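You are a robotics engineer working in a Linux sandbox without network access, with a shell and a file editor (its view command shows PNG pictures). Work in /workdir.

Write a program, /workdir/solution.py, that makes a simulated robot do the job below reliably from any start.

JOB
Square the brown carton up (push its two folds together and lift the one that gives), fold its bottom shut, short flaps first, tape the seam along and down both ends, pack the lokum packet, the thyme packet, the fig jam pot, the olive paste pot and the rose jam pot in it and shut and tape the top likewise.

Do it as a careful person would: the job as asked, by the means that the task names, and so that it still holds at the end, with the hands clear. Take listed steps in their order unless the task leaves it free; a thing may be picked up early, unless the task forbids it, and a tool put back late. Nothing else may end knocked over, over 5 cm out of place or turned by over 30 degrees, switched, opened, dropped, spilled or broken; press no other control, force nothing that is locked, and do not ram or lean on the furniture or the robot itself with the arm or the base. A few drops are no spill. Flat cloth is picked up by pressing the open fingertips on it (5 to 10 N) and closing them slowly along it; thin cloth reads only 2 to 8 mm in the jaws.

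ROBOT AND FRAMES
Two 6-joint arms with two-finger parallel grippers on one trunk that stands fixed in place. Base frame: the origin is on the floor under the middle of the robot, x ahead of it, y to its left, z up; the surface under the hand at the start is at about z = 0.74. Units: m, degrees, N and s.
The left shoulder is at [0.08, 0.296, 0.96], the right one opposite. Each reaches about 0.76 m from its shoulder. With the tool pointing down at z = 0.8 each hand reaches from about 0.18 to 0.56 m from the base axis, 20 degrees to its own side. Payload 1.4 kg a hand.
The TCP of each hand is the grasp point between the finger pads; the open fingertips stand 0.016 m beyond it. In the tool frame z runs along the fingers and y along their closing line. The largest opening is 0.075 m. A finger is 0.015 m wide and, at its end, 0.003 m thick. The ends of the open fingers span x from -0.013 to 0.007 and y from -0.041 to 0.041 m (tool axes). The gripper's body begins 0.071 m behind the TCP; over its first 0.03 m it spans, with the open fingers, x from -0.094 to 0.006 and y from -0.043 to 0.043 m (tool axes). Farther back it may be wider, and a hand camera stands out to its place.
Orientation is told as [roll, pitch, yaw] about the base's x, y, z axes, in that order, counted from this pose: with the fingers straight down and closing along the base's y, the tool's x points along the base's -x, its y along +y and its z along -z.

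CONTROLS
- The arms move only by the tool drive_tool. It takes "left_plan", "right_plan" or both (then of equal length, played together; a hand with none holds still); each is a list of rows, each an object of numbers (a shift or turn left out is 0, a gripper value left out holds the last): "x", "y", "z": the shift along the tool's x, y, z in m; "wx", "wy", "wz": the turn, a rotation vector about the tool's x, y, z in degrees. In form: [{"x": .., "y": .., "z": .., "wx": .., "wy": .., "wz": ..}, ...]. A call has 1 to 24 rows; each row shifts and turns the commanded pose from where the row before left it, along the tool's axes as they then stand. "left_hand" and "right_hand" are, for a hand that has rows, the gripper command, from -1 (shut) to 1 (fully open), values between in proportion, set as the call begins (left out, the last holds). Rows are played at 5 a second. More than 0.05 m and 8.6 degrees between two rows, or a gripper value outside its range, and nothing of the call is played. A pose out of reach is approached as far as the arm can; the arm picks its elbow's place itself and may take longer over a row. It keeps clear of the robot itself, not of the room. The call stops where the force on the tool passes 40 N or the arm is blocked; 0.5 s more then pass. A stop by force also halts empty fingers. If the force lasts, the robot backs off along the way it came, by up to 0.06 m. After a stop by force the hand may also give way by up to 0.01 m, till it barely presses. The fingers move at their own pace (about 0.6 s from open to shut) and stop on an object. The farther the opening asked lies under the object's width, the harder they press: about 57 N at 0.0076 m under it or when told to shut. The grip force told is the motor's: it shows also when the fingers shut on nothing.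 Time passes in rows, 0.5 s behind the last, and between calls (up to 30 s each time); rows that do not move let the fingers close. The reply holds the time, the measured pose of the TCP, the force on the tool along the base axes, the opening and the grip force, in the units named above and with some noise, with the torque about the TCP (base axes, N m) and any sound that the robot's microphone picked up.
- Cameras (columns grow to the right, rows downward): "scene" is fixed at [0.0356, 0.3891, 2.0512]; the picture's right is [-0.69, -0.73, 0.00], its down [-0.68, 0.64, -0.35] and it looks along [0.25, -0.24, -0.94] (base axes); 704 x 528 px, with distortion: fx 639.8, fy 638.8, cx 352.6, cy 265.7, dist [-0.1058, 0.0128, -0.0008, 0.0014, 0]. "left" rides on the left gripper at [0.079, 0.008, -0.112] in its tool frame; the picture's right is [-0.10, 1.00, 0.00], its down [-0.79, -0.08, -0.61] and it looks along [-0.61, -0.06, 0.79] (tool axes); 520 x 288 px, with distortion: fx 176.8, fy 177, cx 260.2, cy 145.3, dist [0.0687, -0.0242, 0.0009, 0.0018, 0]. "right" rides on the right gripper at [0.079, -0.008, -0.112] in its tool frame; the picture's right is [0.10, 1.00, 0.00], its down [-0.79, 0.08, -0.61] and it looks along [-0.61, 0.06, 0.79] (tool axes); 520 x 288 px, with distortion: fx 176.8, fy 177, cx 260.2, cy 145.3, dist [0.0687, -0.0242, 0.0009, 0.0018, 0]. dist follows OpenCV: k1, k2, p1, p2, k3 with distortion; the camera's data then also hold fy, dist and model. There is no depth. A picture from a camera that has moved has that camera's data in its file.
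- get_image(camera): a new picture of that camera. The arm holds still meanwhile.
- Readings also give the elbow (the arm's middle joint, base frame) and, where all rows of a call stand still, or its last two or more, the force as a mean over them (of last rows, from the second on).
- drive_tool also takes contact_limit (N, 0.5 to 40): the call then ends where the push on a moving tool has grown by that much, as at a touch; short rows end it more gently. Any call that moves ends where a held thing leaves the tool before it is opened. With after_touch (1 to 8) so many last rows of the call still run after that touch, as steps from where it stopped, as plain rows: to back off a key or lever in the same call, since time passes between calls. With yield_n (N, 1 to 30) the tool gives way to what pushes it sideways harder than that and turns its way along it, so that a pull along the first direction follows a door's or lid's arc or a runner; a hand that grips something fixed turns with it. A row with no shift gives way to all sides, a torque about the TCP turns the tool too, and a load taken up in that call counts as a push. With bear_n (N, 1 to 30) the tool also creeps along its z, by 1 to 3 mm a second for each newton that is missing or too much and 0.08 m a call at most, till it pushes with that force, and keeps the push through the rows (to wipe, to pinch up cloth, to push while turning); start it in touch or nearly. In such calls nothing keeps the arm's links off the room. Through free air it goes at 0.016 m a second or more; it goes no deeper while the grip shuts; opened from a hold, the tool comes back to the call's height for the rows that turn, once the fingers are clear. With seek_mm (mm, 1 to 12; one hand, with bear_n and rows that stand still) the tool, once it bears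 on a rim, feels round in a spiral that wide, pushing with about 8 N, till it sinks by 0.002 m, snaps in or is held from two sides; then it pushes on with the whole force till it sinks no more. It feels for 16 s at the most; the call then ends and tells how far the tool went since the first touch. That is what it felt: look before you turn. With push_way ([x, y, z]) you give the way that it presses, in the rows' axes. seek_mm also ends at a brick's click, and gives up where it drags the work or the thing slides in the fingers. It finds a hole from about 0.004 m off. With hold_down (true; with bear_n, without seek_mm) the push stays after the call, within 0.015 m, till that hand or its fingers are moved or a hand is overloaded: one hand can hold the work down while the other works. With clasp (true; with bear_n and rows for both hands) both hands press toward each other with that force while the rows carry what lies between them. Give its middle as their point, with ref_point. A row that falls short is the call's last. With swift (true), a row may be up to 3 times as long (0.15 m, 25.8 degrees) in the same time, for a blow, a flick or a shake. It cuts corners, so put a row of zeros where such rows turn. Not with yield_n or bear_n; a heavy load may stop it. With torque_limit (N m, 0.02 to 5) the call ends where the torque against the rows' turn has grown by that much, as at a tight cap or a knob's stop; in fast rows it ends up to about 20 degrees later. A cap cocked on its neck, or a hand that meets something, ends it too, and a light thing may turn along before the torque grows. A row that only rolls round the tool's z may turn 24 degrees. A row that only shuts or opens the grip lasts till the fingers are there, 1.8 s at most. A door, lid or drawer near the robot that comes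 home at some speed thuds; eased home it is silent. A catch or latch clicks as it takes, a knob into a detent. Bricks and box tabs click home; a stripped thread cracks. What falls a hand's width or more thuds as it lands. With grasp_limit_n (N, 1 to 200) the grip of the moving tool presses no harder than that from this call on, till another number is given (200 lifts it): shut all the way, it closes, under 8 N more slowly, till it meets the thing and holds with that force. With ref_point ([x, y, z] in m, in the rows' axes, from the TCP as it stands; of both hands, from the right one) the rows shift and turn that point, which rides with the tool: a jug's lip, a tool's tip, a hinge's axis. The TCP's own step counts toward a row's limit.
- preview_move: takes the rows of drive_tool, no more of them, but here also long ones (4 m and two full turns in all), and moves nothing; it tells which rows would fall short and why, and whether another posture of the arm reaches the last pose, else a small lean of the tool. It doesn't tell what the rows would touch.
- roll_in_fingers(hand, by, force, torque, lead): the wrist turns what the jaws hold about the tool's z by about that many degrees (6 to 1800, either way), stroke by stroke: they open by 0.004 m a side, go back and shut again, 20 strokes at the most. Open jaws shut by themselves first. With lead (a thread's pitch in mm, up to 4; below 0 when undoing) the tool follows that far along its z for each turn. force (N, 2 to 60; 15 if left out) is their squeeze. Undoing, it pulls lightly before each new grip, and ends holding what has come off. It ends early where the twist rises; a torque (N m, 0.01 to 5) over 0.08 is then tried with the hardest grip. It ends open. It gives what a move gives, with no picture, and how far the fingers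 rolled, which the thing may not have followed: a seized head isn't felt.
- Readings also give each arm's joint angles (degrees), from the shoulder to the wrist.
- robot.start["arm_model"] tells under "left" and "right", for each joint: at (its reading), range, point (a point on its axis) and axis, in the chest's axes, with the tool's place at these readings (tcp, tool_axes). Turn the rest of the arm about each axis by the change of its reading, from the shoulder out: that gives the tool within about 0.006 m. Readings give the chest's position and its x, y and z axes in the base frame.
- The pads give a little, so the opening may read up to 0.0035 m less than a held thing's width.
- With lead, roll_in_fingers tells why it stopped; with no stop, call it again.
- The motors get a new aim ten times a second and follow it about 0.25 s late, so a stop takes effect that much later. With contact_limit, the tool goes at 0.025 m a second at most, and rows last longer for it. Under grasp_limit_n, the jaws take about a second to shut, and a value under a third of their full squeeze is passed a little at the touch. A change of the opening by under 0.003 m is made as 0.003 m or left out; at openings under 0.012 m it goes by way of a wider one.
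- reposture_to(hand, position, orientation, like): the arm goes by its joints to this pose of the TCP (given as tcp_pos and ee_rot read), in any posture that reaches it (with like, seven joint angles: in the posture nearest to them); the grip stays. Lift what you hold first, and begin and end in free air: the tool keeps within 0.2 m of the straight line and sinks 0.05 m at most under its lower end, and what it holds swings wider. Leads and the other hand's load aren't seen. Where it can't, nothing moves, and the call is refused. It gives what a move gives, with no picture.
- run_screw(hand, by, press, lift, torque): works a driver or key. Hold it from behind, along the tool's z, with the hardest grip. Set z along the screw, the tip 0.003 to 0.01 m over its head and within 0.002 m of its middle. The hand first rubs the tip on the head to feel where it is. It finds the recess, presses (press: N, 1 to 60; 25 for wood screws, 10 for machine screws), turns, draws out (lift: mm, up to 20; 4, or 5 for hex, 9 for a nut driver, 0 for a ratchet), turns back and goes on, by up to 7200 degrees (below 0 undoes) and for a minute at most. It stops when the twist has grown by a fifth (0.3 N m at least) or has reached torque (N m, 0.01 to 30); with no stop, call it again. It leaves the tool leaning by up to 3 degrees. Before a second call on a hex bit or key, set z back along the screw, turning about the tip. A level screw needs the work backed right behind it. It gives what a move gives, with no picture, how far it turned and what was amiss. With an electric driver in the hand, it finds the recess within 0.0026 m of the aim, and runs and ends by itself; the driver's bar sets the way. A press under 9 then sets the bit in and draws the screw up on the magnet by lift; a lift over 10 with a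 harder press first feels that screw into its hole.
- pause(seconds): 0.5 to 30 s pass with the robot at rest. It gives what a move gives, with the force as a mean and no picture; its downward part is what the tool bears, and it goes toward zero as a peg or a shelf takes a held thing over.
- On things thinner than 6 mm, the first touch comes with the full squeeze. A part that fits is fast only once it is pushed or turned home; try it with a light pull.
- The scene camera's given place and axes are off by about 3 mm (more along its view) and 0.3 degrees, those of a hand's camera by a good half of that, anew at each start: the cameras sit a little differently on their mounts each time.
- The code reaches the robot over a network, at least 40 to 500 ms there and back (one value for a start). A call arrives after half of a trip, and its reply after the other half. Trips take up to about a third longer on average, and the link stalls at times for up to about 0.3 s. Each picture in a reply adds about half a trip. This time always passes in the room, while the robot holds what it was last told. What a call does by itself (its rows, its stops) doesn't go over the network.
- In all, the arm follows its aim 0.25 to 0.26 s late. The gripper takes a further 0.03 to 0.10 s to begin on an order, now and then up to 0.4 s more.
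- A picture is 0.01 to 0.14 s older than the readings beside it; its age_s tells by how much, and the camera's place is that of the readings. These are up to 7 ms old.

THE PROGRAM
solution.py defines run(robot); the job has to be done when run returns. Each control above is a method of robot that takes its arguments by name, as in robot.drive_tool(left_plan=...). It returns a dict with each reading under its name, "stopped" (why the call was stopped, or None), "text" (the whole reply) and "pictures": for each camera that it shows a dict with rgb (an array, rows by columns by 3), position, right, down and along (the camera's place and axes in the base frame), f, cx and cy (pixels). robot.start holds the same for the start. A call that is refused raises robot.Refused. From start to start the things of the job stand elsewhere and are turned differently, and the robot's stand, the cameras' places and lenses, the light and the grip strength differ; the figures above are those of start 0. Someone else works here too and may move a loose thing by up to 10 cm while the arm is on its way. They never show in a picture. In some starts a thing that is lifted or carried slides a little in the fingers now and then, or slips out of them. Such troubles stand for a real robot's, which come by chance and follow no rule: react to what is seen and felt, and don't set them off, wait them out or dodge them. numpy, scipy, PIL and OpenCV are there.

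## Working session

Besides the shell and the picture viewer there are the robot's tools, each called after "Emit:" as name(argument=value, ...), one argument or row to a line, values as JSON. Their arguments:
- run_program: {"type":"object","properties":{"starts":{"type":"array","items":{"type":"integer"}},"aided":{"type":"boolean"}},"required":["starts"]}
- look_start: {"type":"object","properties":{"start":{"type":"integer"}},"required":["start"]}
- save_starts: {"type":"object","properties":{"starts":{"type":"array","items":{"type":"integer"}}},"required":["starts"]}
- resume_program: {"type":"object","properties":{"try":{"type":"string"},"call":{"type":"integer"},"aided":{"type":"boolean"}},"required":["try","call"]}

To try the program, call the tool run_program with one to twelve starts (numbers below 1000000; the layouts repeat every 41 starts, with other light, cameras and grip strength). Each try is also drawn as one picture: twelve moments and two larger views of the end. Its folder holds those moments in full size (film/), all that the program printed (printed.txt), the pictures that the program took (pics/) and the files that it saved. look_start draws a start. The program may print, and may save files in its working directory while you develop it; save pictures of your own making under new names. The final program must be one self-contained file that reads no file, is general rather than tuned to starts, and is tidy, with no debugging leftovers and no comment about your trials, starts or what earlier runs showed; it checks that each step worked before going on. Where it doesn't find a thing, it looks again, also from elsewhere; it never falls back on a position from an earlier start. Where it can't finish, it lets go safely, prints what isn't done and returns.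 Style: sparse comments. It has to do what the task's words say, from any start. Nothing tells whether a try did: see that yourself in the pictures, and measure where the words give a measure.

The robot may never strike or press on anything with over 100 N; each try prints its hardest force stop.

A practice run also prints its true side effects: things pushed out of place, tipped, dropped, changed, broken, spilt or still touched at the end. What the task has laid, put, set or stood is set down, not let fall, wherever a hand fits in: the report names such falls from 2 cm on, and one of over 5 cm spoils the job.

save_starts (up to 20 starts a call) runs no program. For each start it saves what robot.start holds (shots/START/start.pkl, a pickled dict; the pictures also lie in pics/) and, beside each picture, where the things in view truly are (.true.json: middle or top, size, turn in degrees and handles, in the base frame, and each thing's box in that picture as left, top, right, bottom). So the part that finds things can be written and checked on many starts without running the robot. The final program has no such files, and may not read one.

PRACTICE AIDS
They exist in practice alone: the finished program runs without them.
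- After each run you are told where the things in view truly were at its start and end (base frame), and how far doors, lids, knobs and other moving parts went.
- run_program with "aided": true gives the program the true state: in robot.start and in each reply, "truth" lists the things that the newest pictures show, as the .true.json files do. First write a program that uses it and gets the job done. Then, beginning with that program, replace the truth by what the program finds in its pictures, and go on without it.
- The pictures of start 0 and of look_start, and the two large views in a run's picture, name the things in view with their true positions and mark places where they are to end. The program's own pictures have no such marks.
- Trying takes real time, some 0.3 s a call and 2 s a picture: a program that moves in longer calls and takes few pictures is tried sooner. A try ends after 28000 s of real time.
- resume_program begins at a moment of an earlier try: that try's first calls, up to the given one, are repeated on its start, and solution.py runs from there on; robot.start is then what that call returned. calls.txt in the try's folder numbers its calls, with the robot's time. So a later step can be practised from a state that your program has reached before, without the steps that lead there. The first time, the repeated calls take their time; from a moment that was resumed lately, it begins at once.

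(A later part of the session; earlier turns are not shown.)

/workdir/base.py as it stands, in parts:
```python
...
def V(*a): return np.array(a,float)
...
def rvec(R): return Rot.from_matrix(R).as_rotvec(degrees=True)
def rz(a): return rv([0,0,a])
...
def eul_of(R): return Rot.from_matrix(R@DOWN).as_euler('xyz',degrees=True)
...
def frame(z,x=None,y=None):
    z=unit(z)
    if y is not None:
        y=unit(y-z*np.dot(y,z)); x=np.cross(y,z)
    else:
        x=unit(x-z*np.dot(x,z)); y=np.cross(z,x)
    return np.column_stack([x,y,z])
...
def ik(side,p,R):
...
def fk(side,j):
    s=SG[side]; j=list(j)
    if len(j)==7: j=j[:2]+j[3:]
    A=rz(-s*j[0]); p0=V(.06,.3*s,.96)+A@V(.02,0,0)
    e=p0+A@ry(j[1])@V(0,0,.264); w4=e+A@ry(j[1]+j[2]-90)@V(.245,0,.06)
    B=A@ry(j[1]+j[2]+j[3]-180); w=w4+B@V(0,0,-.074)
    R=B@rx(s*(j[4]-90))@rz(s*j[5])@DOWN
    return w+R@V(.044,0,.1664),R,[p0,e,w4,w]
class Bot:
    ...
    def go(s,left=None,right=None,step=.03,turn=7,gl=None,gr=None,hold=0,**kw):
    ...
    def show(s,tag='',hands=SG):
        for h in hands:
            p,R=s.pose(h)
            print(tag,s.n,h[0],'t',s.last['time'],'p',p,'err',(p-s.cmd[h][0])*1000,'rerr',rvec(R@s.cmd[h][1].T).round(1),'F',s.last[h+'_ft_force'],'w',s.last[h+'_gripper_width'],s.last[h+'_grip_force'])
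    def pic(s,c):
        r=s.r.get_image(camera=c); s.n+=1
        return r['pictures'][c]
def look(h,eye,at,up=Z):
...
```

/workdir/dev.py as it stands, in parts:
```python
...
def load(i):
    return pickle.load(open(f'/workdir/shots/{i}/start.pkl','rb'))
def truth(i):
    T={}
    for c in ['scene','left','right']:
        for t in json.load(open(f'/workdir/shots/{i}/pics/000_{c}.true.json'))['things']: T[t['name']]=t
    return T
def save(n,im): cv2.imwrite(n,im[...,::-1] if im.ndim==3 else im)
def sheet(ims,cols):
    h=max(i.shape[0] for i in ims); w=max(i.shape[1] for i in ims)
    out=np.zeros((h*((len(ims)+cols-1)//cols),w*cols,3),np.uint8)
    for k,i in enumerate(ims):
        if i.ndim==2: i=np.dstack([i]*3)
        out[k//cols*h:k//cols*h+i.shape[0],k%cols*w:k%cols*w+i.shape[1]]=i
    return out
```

View /workdir/v/a.png

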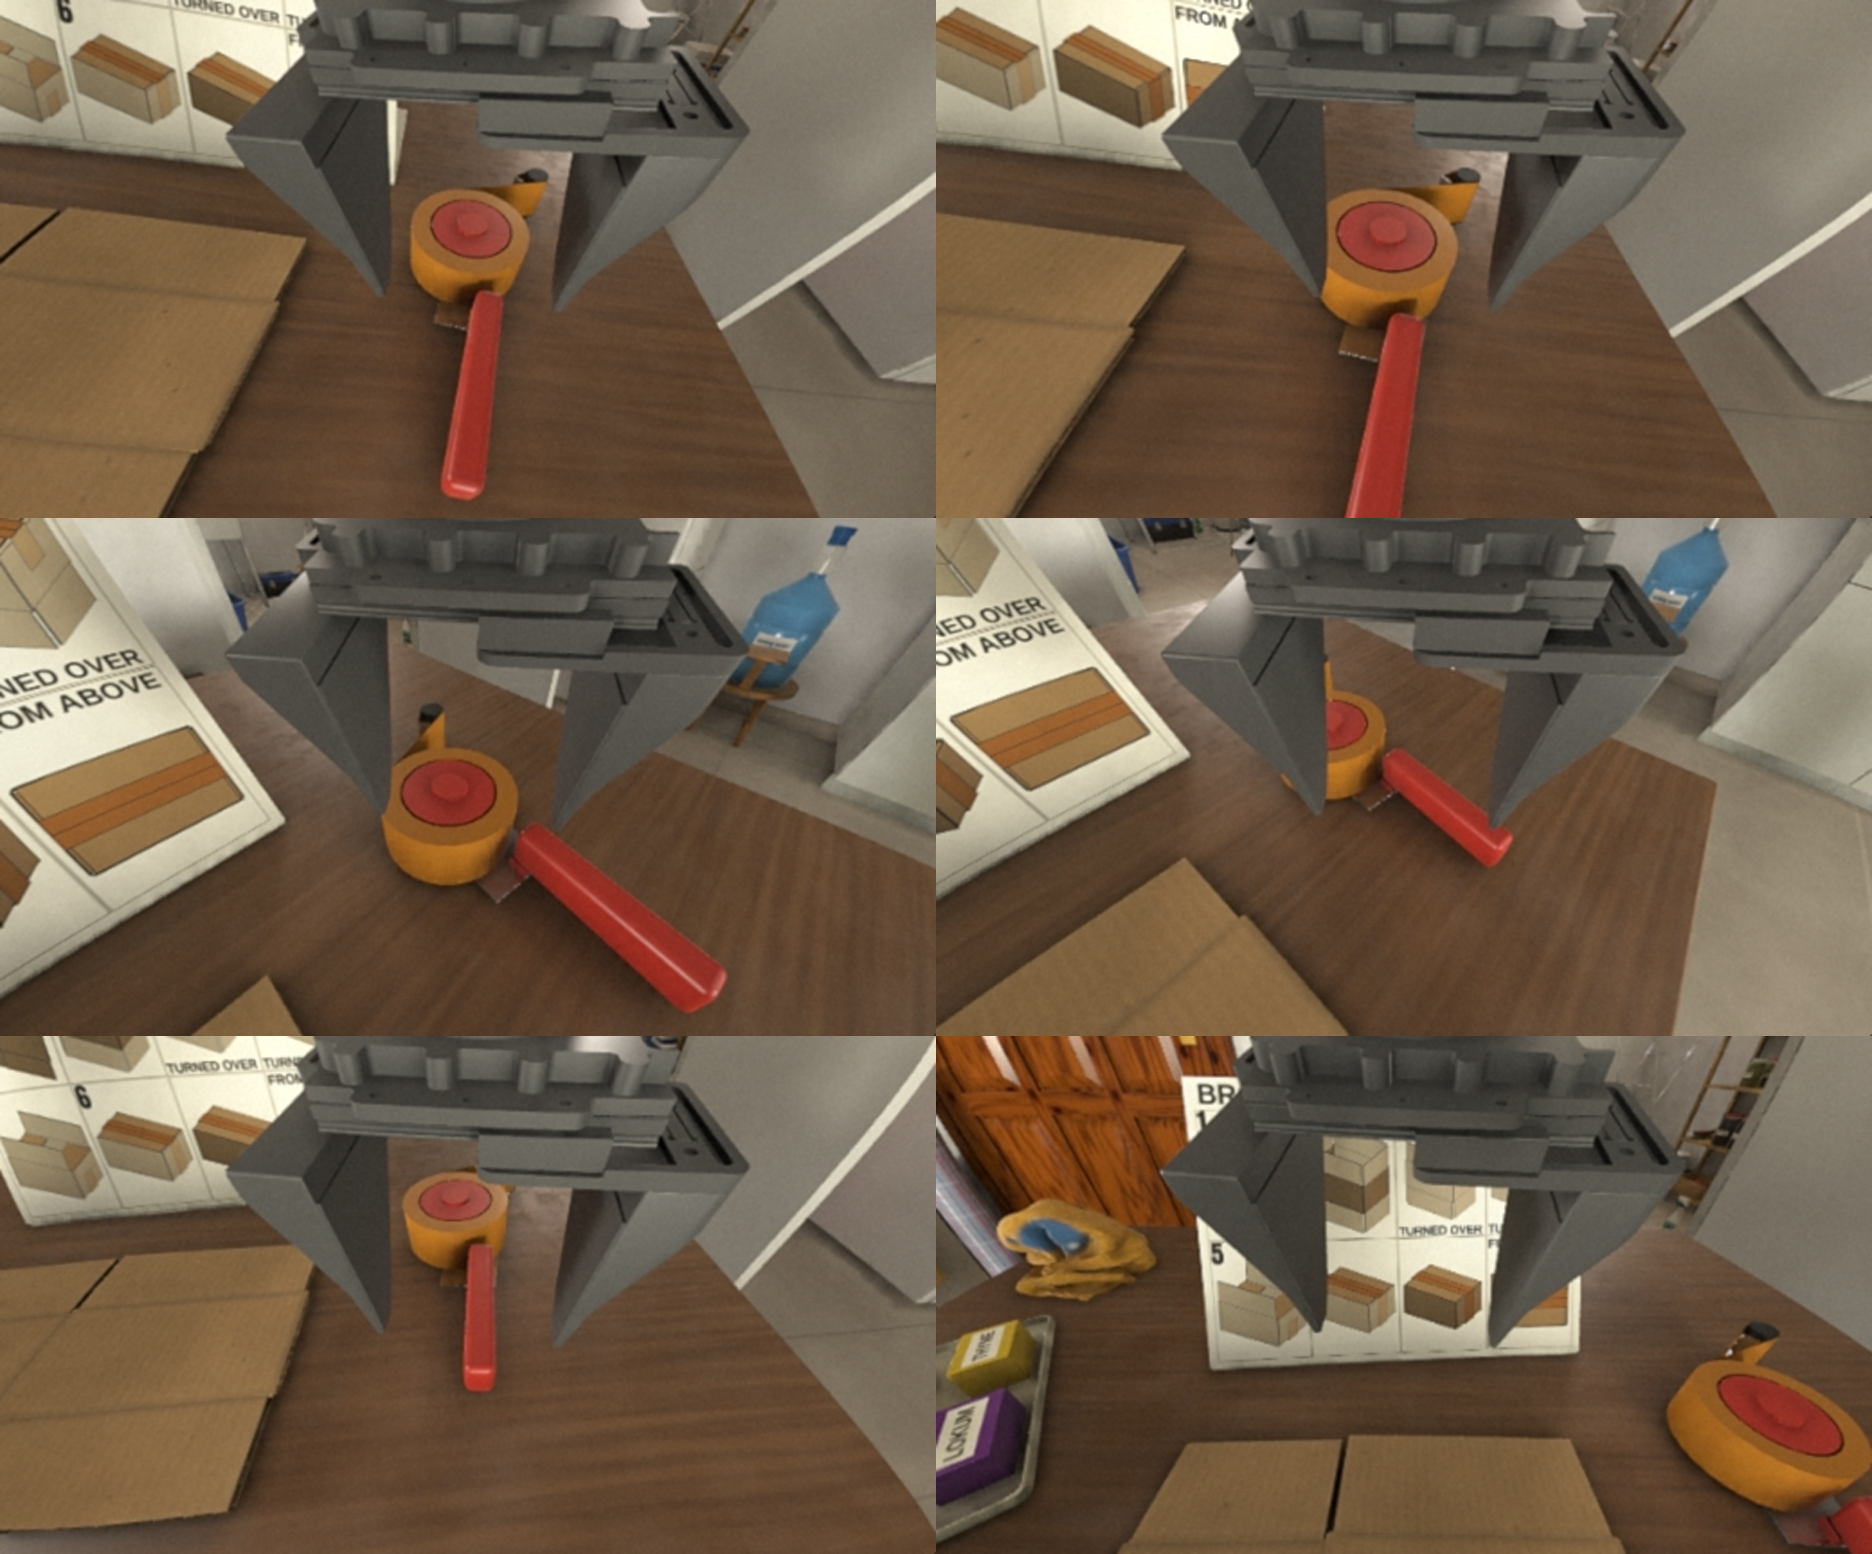

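View /workdir/runs/004_start10/film.png

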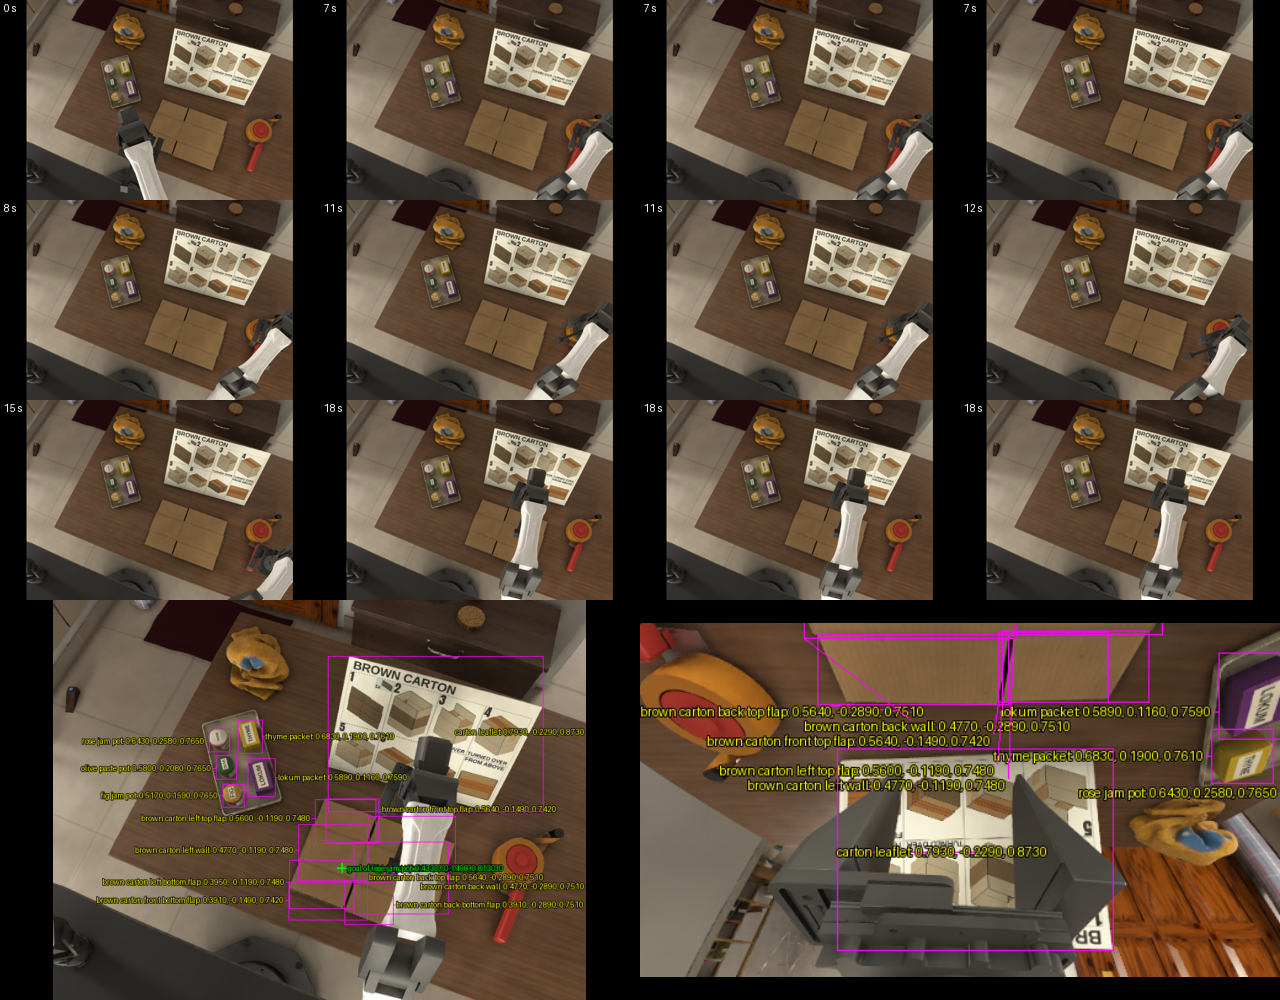

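```bash
cd /workdir; python3 - <<'E'
from dev import *
def crop(i,x0,y0,x1,y1,k):
    im=load(i)['pictures']['scene']['rgb'][y0:y1,x0:x1]
    return np.clip(cv2.resize(im,None,fx=k,fy=k,interpolation=cv2.INTER_CUBIC)*1.5,0,255).astype(np.uint8)
ims=[crop(8,480,420,670,528,4),crop(4,400,410,590,528,4),crop(7,330,40,480,135,5),crop(12,510,340,680,450,4)]
save('v/a.png',sheet(ims,2))
E
```

```text
(no output)
```

View /workdir/v/a.png

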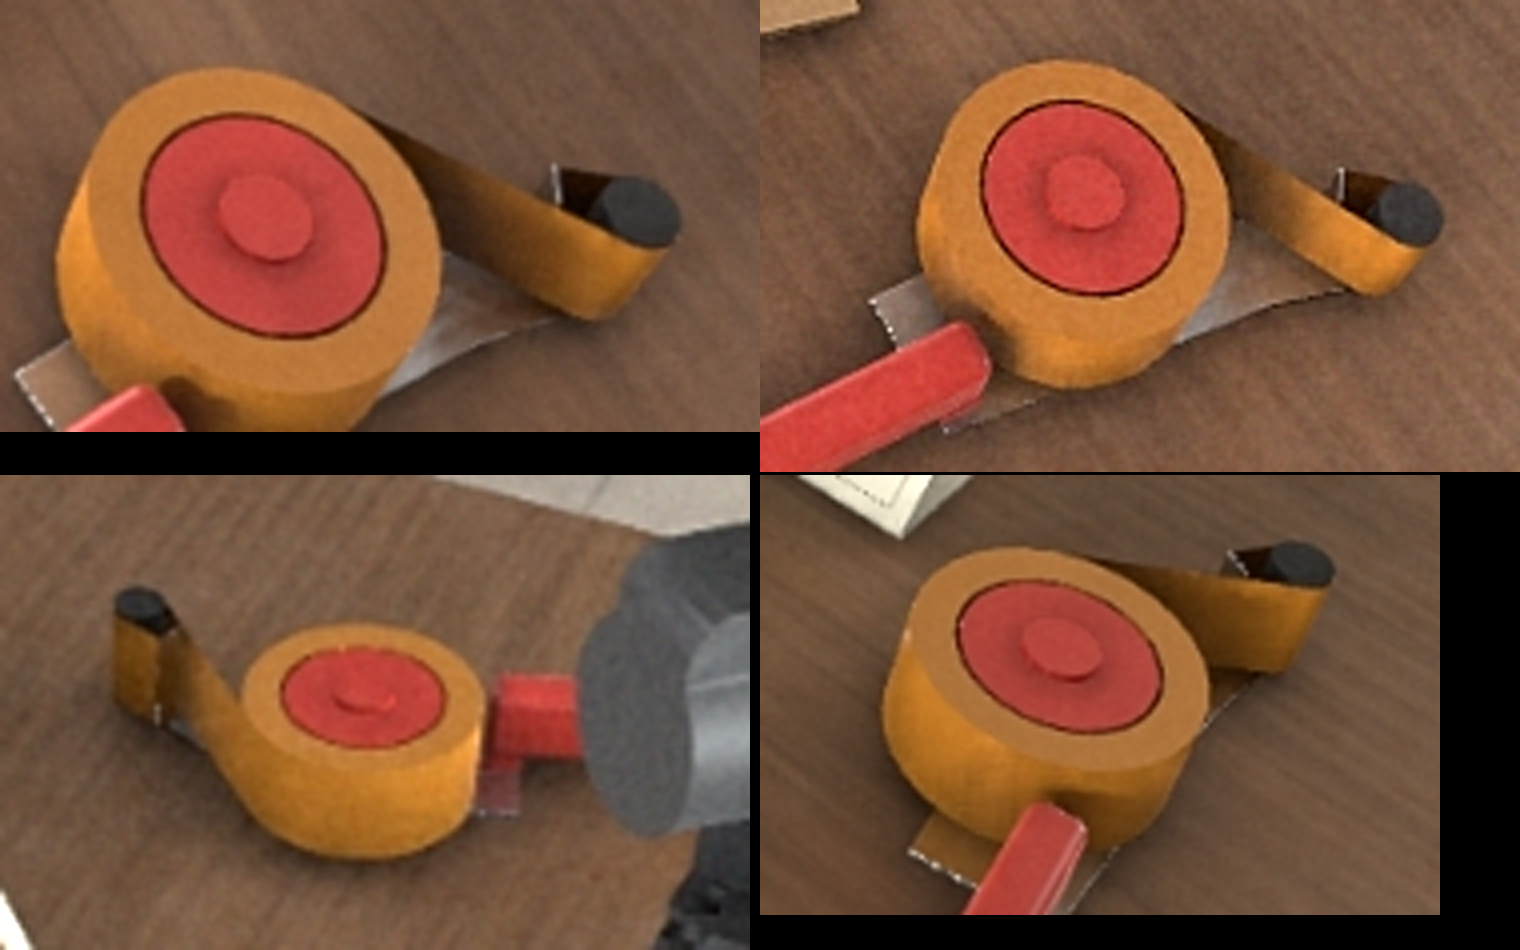

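```bash
cd /workdir
cat >> base.py <<'E'
def tr(rep):
    return {t['name'].replace('brown carton','c').replace(' flap','').replace(' ','_'):t for t in rep.get('truth',[])}
def state(b,tag='',cam='scene'):
    r=b.r.get_image(camera=cam); b.n+=1
    T=tr(r)
    print(tag,'#',b.n,' '.join(f"{k[2:]}={t['now']:.0f}" for k,t in T.items() if 'now' in t), *[(k,T[k].get('centre',T[k].get('top')),T[k]['yaw'],T[k].get('tilt')) for k in ('c','c_inside') if k in T])
    return T
E
cat > solution.py <<'E'
import sys,os
sys.path.insert(0,'/workdir')
from base import *
def run(robot):
    b=Bot(robot)
    T=tr(robot.start); c=V(*T['c']['centre']); u=rz(T['c']['yaw'])@X; v=np.cross(Z,u)
    c[2]=.74
    fl=c-.1*u; fr=c+.24*u
    RL=frame(-Z+1.0*u,y=-v); RR=frame(-Z-.15*u,x=-u)
    print(eul_of(RL),eul_of(RR))
    def tip(p,R,x=.007): return (p-R@V(x,0,.016),R)
    L0=lambda d,z: tip(fl+d*u+z*Z,RL,-.013 if RL[2,0]>0 else .007)
    R0=lambda d,z: tip(fr+d*u+z*Z,RR)
    print(RL,ik('left',*L0(-.02,0)),ik('right',*R0(.02,0)))
    b.go(left=L0(-.03,.1),right=R0(.03,.1)); b.show()
    b.go(left=L0(-.025,.02),right=R0(.025,.02),hold=3); b.show()
    for z in [.01,.005,0,-.005,-.01,-.015,-.02,-.01,0]:
        b.go(left=L0(-.025,z),right=R0(.025,z),hold=3); b.show(z)
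    b.pic('left'); b.pic('right'); state(b)
    for d in [.01,0,-.005,-.01,-.015]:
        b.go(left=L0(-d,0),right=R0(d,0),hold=3,step=.005); b.show(d)
    b.pic('left'); b.pic('right'); state(b)
    piv=c+.1*u
    for a in [10,20,35,50,70,90]:
        p=piv+.125*(np.cos(np.radians(a))*u+np.sin(np.radians(a))*Z)
        b.go(right=tip(p,RR),step=.01,hold=1); b.show(a,['right']); state(b)
    b.pic('left'); b.pic('right')
    b.go(right=tip(p+.1*u,RR),step=.01,hold=3); state(b)
E
python3 - <<'E'
from base import *
from dev import truth
T=truth(34);c=V(*T['brown carton']['centre']); u=rz(-100)@X; v=np.cross(Z,u)
fl=c-.1*u; fr=c+.24*u
for RL in [frame(-Z+1.0*u,y=-v),frame(-Z+1.0*u,y=v)]: print(RL,ik('left',fl,RL))
RR=frame(-Z-.15*u,x=-u); print(ik('right',fr,RR),ik('right',c+.1*u+.14*Z,RR))
E
```

```text
[[-0.1228 -0.9848 -0.1228]
 [-0.6964  0.1736 -0.6964]
 [ 0.7071 -0.     -0.7071]] (array([13.5561, 63.0592, 85.3307, 28.0608, 45.1102, 95.0227]), np.float64(0.41883920718292844))
[[ 0.1228  0.9848 -0.1228]
 [ 0.6964 -0.1736 -0.6964]
 [-0.7071  0.     -0.7071]] (array([ 21.5312,  53.6612,  87.4686,  27.5657,  46.1451, -73.9057]), np.float64(0.4131385129101252))
(array([ -8.8598,  36.6649, 118.716 ,  24.4481,  81.4709,  91.1529]), np.float64(0.314565298660537)) (array([ 13.68  ,  23.3203, 100.9887,  52.2435,  82.1922, 113.9154]), np.float64(0.3738478905664816))
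```

```bash
cd /workdir; sed -i 's/RL=frame(-Z+1.0\*u,y=-v)/RL=frame(-Z+.65*u,y=-v)/; s/RR=frame(-Z-.15\*u,x=-u)/RR=frame(-Z-.25*u,x=-u)/' solution.py; grep RL= solution.py
```

```text
    RL=frame(-Z+.65*u,y=-v); RR=frame(-Z-.25*u,x=-u)
```

Emit:
run_program(
  starts=[34],
  aided=true,
)

```text
start 34: the program ran to its end; ended at 40 s after 38 calls; force stops 0; side effects: w carton left is still touched; w carton right is still touched; picture: runs/005_start34/film.png
truly, at the start (base frame, m): brown carton middle [0.444, -0.048, 0.742], turned -100.0 degrees; lokum packet middle [0.545, 0.395, 0.759], turned -77.0 degrees; brown carton inside top [0.4, -0.04, 0.813], turned -100.0 degrees; thyme packet middle [0.571, 0.278, 0.761], turned -77.0 degrees; fig jam pot middle [0.614, 0.441, 0.765], turned -77.0 degrees; olive paste pot middle [0.632, 0.363, 0.765], turned -77.0 degrees; rose jam pot middle [0.649, 0.285, 0.765], turned -77.0 degrees; brown carton left bottom flap middle [0.368, -0.004, 0.748], turned to 0.0 degrees (shut 90.0, open 0.0); brown carton front bottom flap middle [0.359, -0.033, 0.742], turned to 0.0 degrees (shut 90.0, open 0.0); brown carton back bottom flap middle [0.334, -0.171, 0.751], turned to 0.0 degrees (shut 90.0, open 0.0); brown carton left wall middle [0.449, -0.019, 0.748], turned to 2.0 degrees (shut 90.0, open 0.0); brown carton back wall middle [0.419, -0.186, 0.751], turned to 178.0 degrees (shut 90.0, open 0.0); brown carton left top flap middle [0.53, -0.033, 0.748], turned to 0.0 degrees (shut 90.0, open 0.0); brown carton front top flap middle [0.529, -0.063, 0.742], turned to 0.0 degrees (shut 90.0, open 0.0); brown carton back top flap middle [0.504, -0.201, 0.751], turned to 0.0 degrees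 (shut 90.0, open 0.0)
truly, at the end (base frame, m): lokum packet middle [0.545, 0.395, 0.759], turned -77.0 degrees; brown carton inside top [0.411, -0.007, 0.842], turned -102.0 degrees; thyme packet middle [0.571, 0.278, 0.761], turned -77.0 degrees; fig jam pot middle [0.614, 0.441, 0.765], turned -77.0 degrees; olive paste pot middle [0.632, 0.363, 0.765], turned -77.0 degrees; rose jam pot middle [0.649, 0.285, 0.765], turned -77.0 degrees; brown carton left wall middle [0.456, -0.009, 0.77], turned to 2.0 degrees (shut 90.0, open 0.0); brown carton left top flap middle [0.536, -0.027, 0.77], turned to -0.0 degrees (shut 90.0, open 0.0); brown carton left bottom flap middle [0.375, 0.009, 0.77], turned to 0.0 degrees (shut 90.0, open 0.0); brown carton back wall middle [0.421, -0.165, 0.827], turned to 178.0 degrees (shut 90.0, open 0.0); brown carton front top flap middle [0.534, -0.057, 0.774], turned to 0.3 degrees (shut 90.0, open 0.0); brown carton front bottom flap middle [0.365, -0.02, 0.774], turned to -0.0 degrees (shut 90.0, open 0.0); brown carton back top flap middle [0.506, -0.184, 0.827], turned to 0.0 degrees (shut 90.0, open 0.0); brown carton back bottom flap middle [0.337, -0.147, 0.827], turned to 0.0 degrees (shut 90.0, open 0.0); red tape gun middle [0.514, -0.446, 0.769], turned 7.0 degrees; carton leaflet middle [0.714, -0.11, 0.873], turned -104.0 degrees
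truly, parts that move: brown carton left bottom flap turns from 90 (shut) to 0 (open) degrees: 0 at the start, 0 to 0 on the way, 0 at the end; brown carton front bottom flap turns from 90 (shut) to 0 (open) degrees: 0 at the start, 0 to 0 on the way, -0 at the end; brown carton back bottom flap turns from 90 (shut) to 0 (open) degrees: 0 at the start, 0 to 0 on the way, 0 at the end; brown carton left wall turns from 90 (shut) to 0 (open) degrees: 2 at the start, 2 to 2 on the way, 2 at the end; brown carton back wall turns from 90 (shut) to 0 (open) degrees: 178 at the start, 178 to 178 on the way, 178 at the end; brown carton left top flap turns from 90 (shut) to 0 (open) degrees: 0 at the start, 0 to 0 on the way, -0 at the end; brown carton front top flap turns from 90 (shut) to 0 (open) degrees: 0 at the start, 0 to 0.3 on the way, 0.3 at the end; brown carton back top flap turns from 90 (shut) to 0 (open) degrees: 0 at the start, 0 to 0 on the way, 0 at the end
.1
-0.015 19 r t 26.1 p [ 0.4052 -0.2967  0.7591] err [  2.1239 -16.6088   5.2755] rerr [-1.3 -0.3 -1.4] F [-2.3, -8.1, 7.0] w 0.0745 0.1
 # 22 left_wall=2 back_wall=178 left_top=0 left_bottom=0 back_top=0 front_top=0 back_bottom=0 front_bottom=0 ('c', [0.445, -0.048, 0.742], -100.0, 0) ('c_inside', [0.401, -0.04, 0.814], -100.0, None)
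10 23 r t 27.8 p [ 0.4022 -0.2954  0.7672] err [ -1.2058 -17.179   -8.3306] rerr [-3.1  0.8 -1.9] F [1.2, -5.8, -2.2] w 0.0749 0.0
 # 24 left_wall=2 back_wall=178 left_top=0 left_bottom=0 back_top=0 front_top=0 back_bottom=0 front_bottom=0 ('c', [0.444, -0.048, 0.744], -101.0, 1) ('c_inside', [0.4, -0.038, 0.815], -101.0, None)
20 25 r t 29.2 p [ 0.3988 -0.2925  0.7846] err [ -5.5851 -19.8327 -11.977 ] rerr [-3.7  1.7 -2.6] F [-1.4, -6.6, -3.7] w 0.0749 0.0
 # 26 left_wall=2 back_wall=178 left_top=0 left_bottom=0 front_top=0 back_top=0 back_bottom=0 front_bottom=0 ('c', [0.443, -0.047, 0.748], -101.0, 4) ('c_inside', [0.4, -0.034, 0.82], -101.0, None)
35 27 r t 30.9 p [ 0.3984 -0.2871  0.8115] err [ -8.6016 -29.2714 -14.0216] rerr [-5.7  2.5 -3.2] F [-2.4, -7.9, -2.3] w 0.0749 0.0
 # 28 left_wall=2 left_top=0 back_wall=178 left_bottom=0 front_top=0 back_top=0 front_bottom=0 back_bottom=0 ('c', [0.443, -0.046, 0.756], -102.0, 8) ('c_inside', [0.401, -0.027, 0.827], -102.0, None)
50 29 r t 32.6 p [ 0.3976 -0.2792  0.8324] err [-13.2297 -43.082  -17.1801] rerr [-8.7  3.9 -4.2] F [-3.9, -12.5, -1.2] w 0.0749 0.1
 # 30 left_wall=2 left_top=0 back_wall=178 left_bottom=0 front_top=0 back_top=0 front_bottom=0 back_bottom=0 ('c', [0.443, -0.044, 0.762], -102.0, 12) ('c_inside', [0.402, -0.021, 0.832], -102.0, None)
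70 31 r t 34.5 p [ 0.4017 -0.2645  0.8513] err [-15.6582 -65.4068 -19.9861] rerr [-13.8   4.9  -4.9] F [-4.0, -15.6, 1.1] w 0.0749 0.1
 # 32 left_wall=2 left_top=0 back_wall=178 left_bottom=0 front_top=0 back_top=0 front_bottom=0 back_bottom=0 ('c', [0.447, -0.038, 0.767], -103.0, 15) ('c_inside', [0.408, -0.01, 0.837], -103.0, None)
90 33 r t 36.4 p [ 0.4044 -0.2482  0.8621] err [-20.3821 -91.2098 -16.7245] rerr [-19.4   5.4  -5. ] F [-7.1, -22.5, 5.5] w 0.0749 0.0
 # 34 left_wall=2 left_top=-0 back_wall=178 left_bottom=0 front_top=0 back_top=0 front_bottom=0 back_bottom=0 ('c', [0.449, -0.028, 0.771], -103.0, 17) ('c_inside', [0.41, 0.002, 0.839], -103.0, None)
 # 38 left_wall=2 left_top=-0 left_bottom=0 back_wall=178 front_top=0 front_bottom=-0 back_top=0 back_bottom=0 ('c_inside', [0.411, -0.007, 0.842], -102.0, None)
```

```bash
cd /workdir; cut -c1-170 runs/005_start34/printed.txt | head -42; cat > pv.py <<'E'
import sys,glob,os
from dev import *
# usage: pv.py run cols scale name1 name2 ... (prefix match in pics/ or film/), crop with name:x0,y0,x1,y1
run=sorted(glob.glob('/workdir/runs/*'+sys.argv[1]+'*'))[-1] if sys.argv[1]!='-' else sorted(glob.glob('/workdir/runs/*'))[-1]
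ims=[]
for n in sys.argv[4:]:
    n,_,c=n.partition(':')
    fs=sorted(glob.glob(f'{run}/pics/{n}*.png')) if not n.startswith('f') else sorted(glob.glob(f'{run}/film/{n[1:]}*.png'))
    for f in fs:
        im=cv2.imread(f)[...,::-1]
        if 'left' in os.path.basename(f) or 'right' in os.path.basename(f): im=im[::-1,::-1]
        if c:
            x0,y0,x1,y1=map(int,c.split(',')); im=im[y0:y1,x0:x1]
        k=float(sys.argv[3])
        if k>10: k=k/im.shape[1]
        im=cv2.resize(np.ascontiguousarray(im),None,fx=k,fy=k,interpolation=cv2.INTER_CUBIC if k>1 else cv2.INTER_AREA)
        im=(255*(im/255.)**.75).astype(np.uint8)
        cv2.putText(im,os.path.basename(f)[:-4],(4,14),0,.5,(0,255,255),1)
        ims.append(im)
save('/workdir/v/a.png',sheet(ims,int(sys.argv[2])))
E
ls runs/005_start34/pics/*.png | xargs -n1 basename | tr '\n' ' '; python3 pv.py - 3 520 021 022 023:150,100,560,400 035:150,100,560,400 036 037
```

```text
[ 0.     33.0239 80.    ] [   0.       14.0362 -100.    ]
[[-0.1456 -0.9848 -0.0946]
 [-0.8257  0.1736 -0.5367]
 [ 0.545  -0.     -0.8384]] (array([13.9954, 56.0991, 86.2381, 35.0696, 57.0666, 94.7621]), np.float64(0.4164372714467506)) (array([-16.6289,  36.5207, 117.3747,  27.7577
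 1 l t 4.2 p [0.4657 0.0825 0.8594] err [-0.4957  4.6218 -1.0999] rerr [ 0.5 -0.1 -0.1] F [-7.3, 1.6, 1.1] w 0.0749 0.1
 1 r t 4.2 p [ 0.3898 -0.323   0.8546] err [-5.4619  1.4075  0.7755] rerr [-0.4  0.6  0.4] F [-4.5, 2.3, -0.7] w 0.0749 0.1
 2 l t 5.9 p [0.4708 0.075  0.7857] err [5.4725 2.0459 5.2001] rerr [ 0.3 -1.  -0.1] F [0.1, 0.8, 1.5] w 0.0749 0.0
 2 r t 5.9 p [ 0.3983 -0.3241  0.7784] err [ 2.1699 -4.6165  4.5755] rerr [-0.8 -0.5 -0.1] F [-0.2, -0.4, 1.8] w 0.0749 0.1
0.01 3 l t 7.3 p [0.4703 0.0748 0.7749] err [4.9725 1.8459 4.4001] rerr [ 0.3 -0.8 -0.1] F [0.5, 0.1, 0.9] w 0.0749 0.0
0.01 3 r t 7.3 p [ 0.398  -0.3241  0.7678] err [ 1.8699 -4.6165  3.9755] rerr [-0.8 -0.4 -0. ] F [0.5, -0.7, 0.7] w 0.0749 0.1
0.005 4 l t 8.7 p [0.4703 0.0748 0.7711] err [4.9725 1.8459 5.6001] rerr [ 0.3 -0.8 -0.1] F [0.1, 0.5, 1.4] w 0.0749 0.1
0.005 4 r t 8.7 p [ 0.398  -0.3243  0.7625] err [ 1.8699 -4.8165  3.6755] rerr [-0.8 -0.4 -0.1] F [-0.5, -0.8, 1.7] w 0.0749 0.1
0 5 l t 10.1 p [0.4697 0.0748 0.7661] err [4.3725 1.8459 5.6001] rerr [ 0.4 -0.7 -0.1] F [-0.9, -0.5, 1.5] w 0.0749 0.1
0 5 r t 10.1 p [ 0.3985 -0.3244  0.7592] err [ 2.3699 -4.9165  5.3755] rerr [-0.8 -0.5 -0.1] F [0.3, -1.1, 4.0] w 0.0749 0.0
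-0.005 6 l t 11.4 p [0.4697 0.0745 0.763 ] err [4.3725 1.5459 7.5001] rerr [ 0.3 -0.7 -0.1] F [-2.5, 1.3, 3.8] w 0.0749 0.1
-0.005 6 r t 11.4 p [ 0.3986 -0.3242  0.7588] err [ 2.4699 -4.7165  9.9755] rerr [-0.7 -0.6 -0.1] F [-0.9, -1.1, 7.1] w 0.0749 0.1
-0.01 7 l t 12.8 p [0.4697 0.0745 0.7625] err [ 4.3725  1.5459 12.0001] rerr [ 0.2 -0.7 -0.1] F [-2.1, 0.5, 4.4] w 0.0749 0.1
-0.01 7 r t 12.8 p [ 0.399  -0.3241  0.7584] err [ 2.8699 -4.6165 14.5755] rerr [-0.7 -0.6 -0.2] F [-3.1, -3.4, 10.9] w 0.0749 0.1
-0.015 8 l t 14.2 p [0.4694 0.0747 0.7621] err [ 4.0725  1.7459 16.6001] rerr [-0.4 -0.4  0. ] F [-3.2, 2.7, 6.4] w 0.0749 0.0
-0.015 8 r t 14.2 p [ 0.3991 -0.3241  0.758 ] err [ 2.9699 -4.6165 19.1755] rerr [-0.2 -0.7 -0.4] F [-4.1, -2.9, 13.2] w 0.0745 0.1
-0.02 9 l t 15.6 p [0.4694 0.075  0.7616] err [ 4.0725  2.0459 21.1001] rerr [-1.5 -0.1  0.2] F [-6.5, 3.7, 7.9] w 0.0745 0.1
-0.02 9 r t 15.6 p [ 0.3987 -0.3242  0.7572] err [ 2.5699 -4.7165 23.3755] rerr [ 0.7 -0.8 -0.8] F [-7.3, -2.7, 16.6] w 0.0745 0.0
-0.01 10 l t 16.9 p [0.4695 0.075  0.7626] err [ 4.1725  2.0459 12.1001] rerr [-1.5 -0.1  0.2] F [-2.0, 2.8, 4.7] w 0.0749 0.1
-0.01 10 r t 16.9 p [ 0.399  -0.3242  0.7582] err [ 2.8699 -4.7165 14.3755] rerr [ 0.7 -0.8 -0.8] F [-3.3, -2.6, 12.0] w 0.0745 0.2
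0 11 l t 18.3 p [0.4697 0.075  0.7637] err [4.3725 2.0459 3.2001] rerr [-1.5  0.   0.2] F [3.5, 1.8, 0.6] w 0.0749 0.0
0 11 r t 18.3 p [ 0.3989 -0.3241  0.759 ] err [ 2.7699 -4.6165  5.1755] rerr [ 0.7 -0.7 -0.8] F [-2.0, -4.4, 4.5] w 0.0749 0.1
 # 14 left_wall=2 left_top=0 back_wall=178 left_bottom=0 front_top=0 back_top=0 back_bottom=0 front_bottom=0 ('c', [0.444, -0.048, 0.742], -100.0, 0) ('c_inside', [0.4, -
0.01 15 l t 20.4 p [0.4649 0.0589 0.7643] err [2.1772 0.718  3.8001] rerr [-0.7  0.  -0.2] F [4.0, 0.8, -0.5] w 0.0749 0.1
0.01 15 r t 20.4 p [ 0.4    -0.3203  0.7595] err [  1.2651 -15.5886   5.6755] rerr [-1.2  0.1 -2. ] F [-1.4, -8.5, 6.8] w 0.0745 0.0
0 16 l t 22.0 p [0.4648 0.0571 0.7647] err [3.8137 8.7661 4.2001] rerr [-0.7  0.4  0.2] F [3.0, 4.5, 1.6] w 0.0749 0.0
0 16 r t 22.0 p [ 0.4042 -0.2996  0.7594] err [ 3.7287 -4.7367  5.5755] rerr [-1.3 -0.9 -0.1] F [0.1, 0.1, 3.5] w 0.0749 0.1
-0.005 17 l t 23.3 p [0.4655 0.0546 0.7651] err [ 5.382  11.1901  4.6001] rerr [-0.6  0.7  0.9] F [3.2, 3.6, 2.2] w 0.0749 0.0
-0.005 17 r t 23.3 p [ 0.4045 -0.2988  0.7593] err [ 3.1604 -8.8607  5.4755] rerr [-1.3 -0.8 -0.4] F [-0.9, -3.3, 4.7] w 0.0749 0.1
-0.01 18 l t 24.7 p [0.4658 0.0532 0.7652] err [ 6.5502 14.7141  4.7001] rerr [-0.6  0.8  1.3] F [3.1, 6.4, 2.4] w 0.0749 0.1
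-0.01 18 r t 24.7 p [ 0.405  -0.2973  0.7595] err [  2.7922 -12.2848   5.6755] rerr [-1.1 -0.5 -1.3] F [0.2, -5.8, 6.1] w 0.0745 0.0
-0.015 19 l t 26.1 p [0.466  0.052  0.7653] err [ 7.6184 18.4382  4.8001] rerr [-0.2  1.   1.6] F [2.6, 8.7, 4.5] w 0.0745 0.1
-0.015 19 r t 26.1 p [ 0.4052 -0.2967  0.7591] err [  2.1239 -16.6088   5.2755] rerr [-1.3 -0.3 -1.4] F [-2.3, -8.1, 7.0] w 0.0745 0.1
 # 22 left_wall=2 back_wall=178 left_top=0 left_bottom=0 back_top=0 front_top=0 back_bottom=0 front_bottom=0 ('c', [0.445, -0.048, 0.742], -100.0, 0) ('c_inside', [0.401,
10 23 r t 27.8 p [ 0.4022 -0.2954  0.7672] err [ -1.2058 -17.179   -8.3306] rerr [-3.1  0.8 -1.9] F [1.2, -5.8, -2.2] w 0.0749 0.0
 # 24 left_wall=2 back_wall=178 left_top=0 left_bottom=0 back_top=0 front_top=0 back_bottom=0 front_bottom=0 ('c', [0.444, -0.048, 0.744], -101.0, 1) ('c_inside', [0.4, -
20 25 r t 29.2 p [ 0.3988 -0.2925  0.7846] err [ -5.5851 -19.8327 -11.977 ] rerr [-3.7  1.7 -2.6] F [-1.4, -6.6, -3.7] w 0.0749 0.0
 # 26 left_wall=2 back_wall=178 left_top=0 left_bottom=0 front_top=0 back_top=0 back_bottom=0 front_bottom=0 ('c', [0.443, -0.047, 0.748], -101.0, 4) ('c_inside', [0.4, -
000_left.png 000_right.png 000_scene.png 015_left.png 016_right.png 017_scene.png 024_left.png 025_right.png 026_scene.png 028_scene.png 030_scene.png 032_scene.png 034_scene.png 036_scene.png 038_scene.png 039_left.png 040_right.png 042_scene.png 
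```

View /workdir/v/a.png

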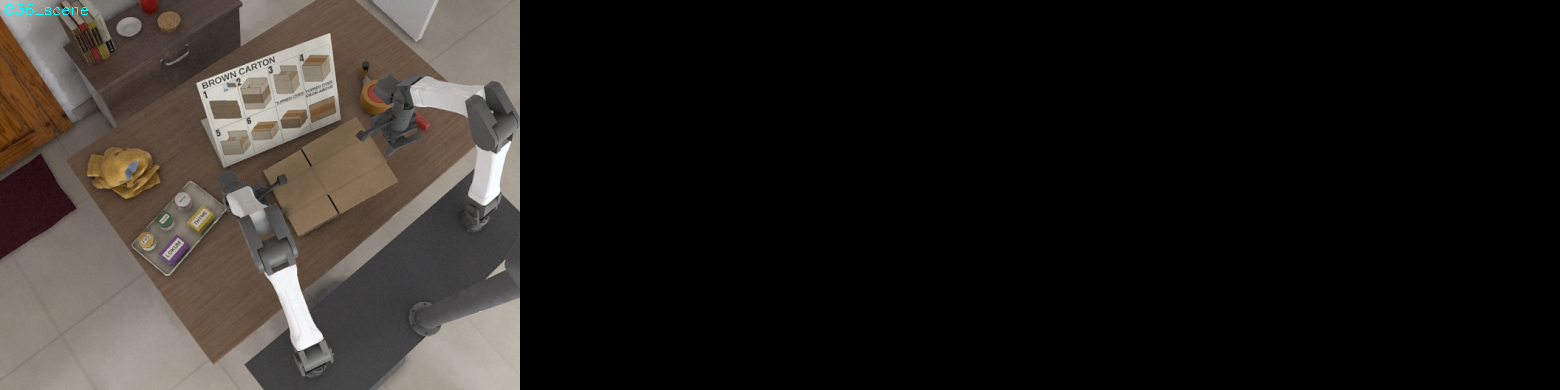

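```bash
cd /workdir; python3 pv.py - 3 520 024 025 026:270,120,620,350 039 040 038:270,120,620,350
```

```text
(no output)
```

View /workdir/v/a.png

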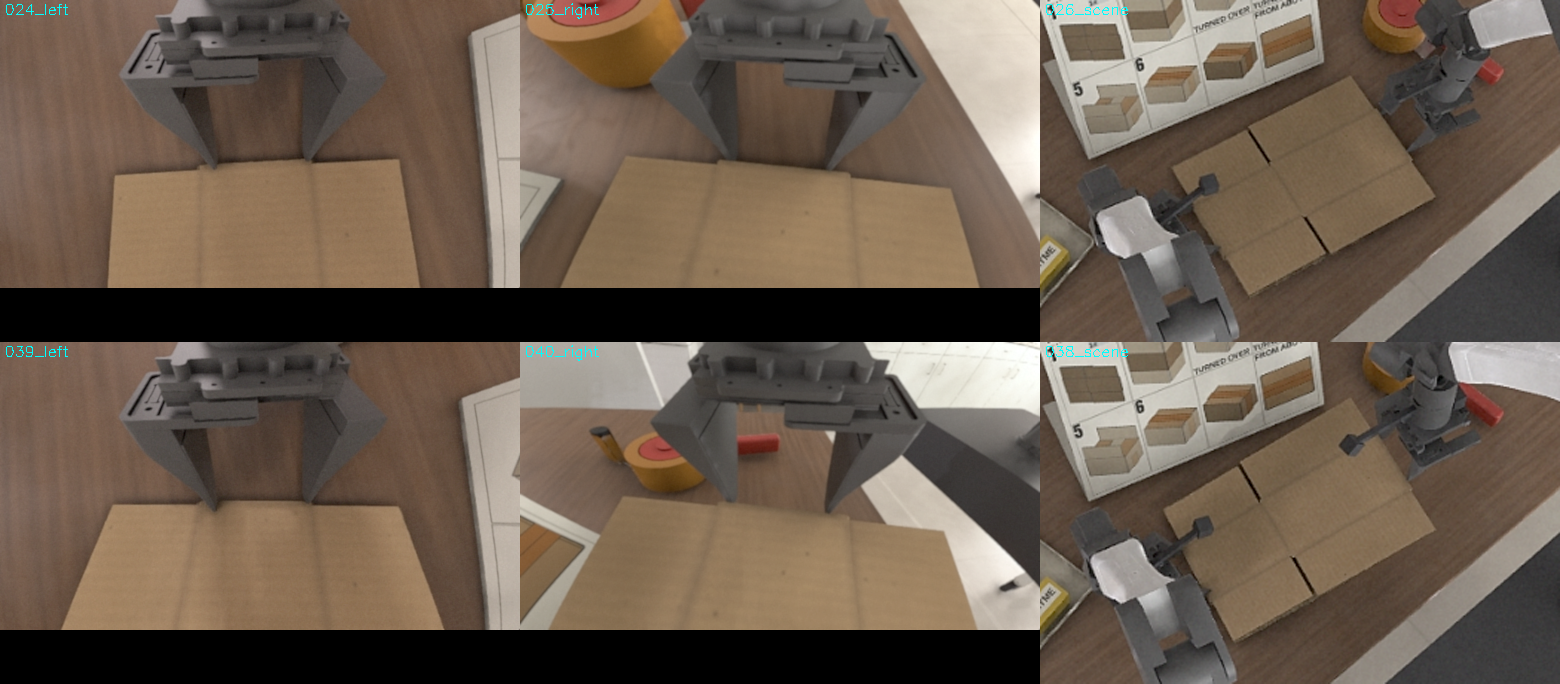

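```bash
cd /workdir
cat >> base.py <<'E'
KP=V(80,80,80,10,10,10)
def jac(side,q):
    p,R,_=fk(side,q); J=np.zeros((6,6))
    for i in range(6):
        d=np.array(q,float); d[i]+=.01
        p2,R2,_=fk(side,d); J[:3,i]=(p2-p)/np.radians(.01); J[3:,i]=rvec(R2@R.T)/.01
    return J
def loaded(side,P,F,at=None,M=(0,0,0)):
    q,_=ik(side,*P); F=np.array(F,float)
    r=P[1]@V(0,0,.016) if at is None else at-P[0]
    tau=jac(side,q).T@np.r_[F,np.cross(r,F)+M]
    return fk(side,q+np.degrees(tau/KP))[:2]
import pickle
LOG=[]
_go=Bot.go
def go(s,*a,**k):
    r=_go(s,*a,**k)
    LOG.append(dict(cmd=dict(s.cmd),rep={k:v for k,v in s.last.items() if k not in('pictures','text')}))
    return r
Bot.go=go
def dump(): pickle.dump(LOG,open('log.pkl','wb'))
def snap(b,tag,cams=('scene',)):
    T={}
    for c in cams:
        r=b.r.get_image(camera=c); b.n+=1
        cv2.imwrite(f'pics/s{tag}_{c}.png',r['pictures'][c]['rgb'][...,::-1])
        pickle.dump(r,open(f'pics/s{tag}_{c}.pkl','wb')); T.update(tr(r))
    ab=lambda k:''.join(w[0] for w in k.split('_')[1:])
    print(tag,'#',b.n,' '.join(f"{ab(k)}={T[k]['now']:.1f}" for k in sorted(T) if 'now' in T[k]), *[f"{k}{T[k].get('centre',T[k].get('top'))} y{T[k]['yaw']} t{T[k].get('tilt')}" for k in ('c','red_tape_gun') if k in T])
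    return T
E
cat > solution.py <<'E'
import sys,os
sys.path.insert(0,'/workdir')
from base import *
def run(robot):
    b=Bot(robot)
    T=tr(robot.start)
    def tip(p,R,x=.007): return (p-R@V(x,0,.016),R)
    for k,(al,ar) in enumerate([(0,0),(-12,-12),(-12,12),(12,-12)]):
        c=V(*T['c']['centre']); u=rz(T['c']['yaw'])@X; v=np.cross(Z,u); c[2]=.74
        fl=c-.1*u; fr=c+.24*u
        RL=frame(-Z+np.tan(np.radians(al))*u,x=u); RR=frame(-Z-np.tan(np.radians(ar))*u,x=-u)
        L0=lambda d,z,f=0: loaded('left',tip(fl+d*u+z*Z,RL),f*u)
        R0=lambda d,z,f=0: loaded('right',tip(fr+d*u+z*Z,RR),-f*u)
        b.go(left=L0(-.03,.06),right=R0(.035,.06))
        b.go(left=L0(-.025,-.004),right=R0(.035,-.004),hold=1)
        b.go(left=L0(0,-.004,5),right=R0(0,-.004,5),hold=1,step=.01)
        for f,z in [(15,-.004),(15,.02),(25,.02),(32,.02)]:
            b.go(left=L0(0,-.004,f),right=R0(0,z,f),hold=2,step=.01); b.show(f'{al},{ar},{f}')
            T=snap(b,f'{k}_{f}_{z}')
        if T['c_left_wall']['now']>6: break
        b.go(left=L0(0,-.004,5),right=R0(0,0,5),hold=1,step=.01)
        b.go(left=[L0(-.025,0),L0(-.03,.06)],right=[R0(.025,0),R0(.03,.06)])
        T=snap(b,f'{k}_e')
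    dump()
E
```

```text
(no output)
```

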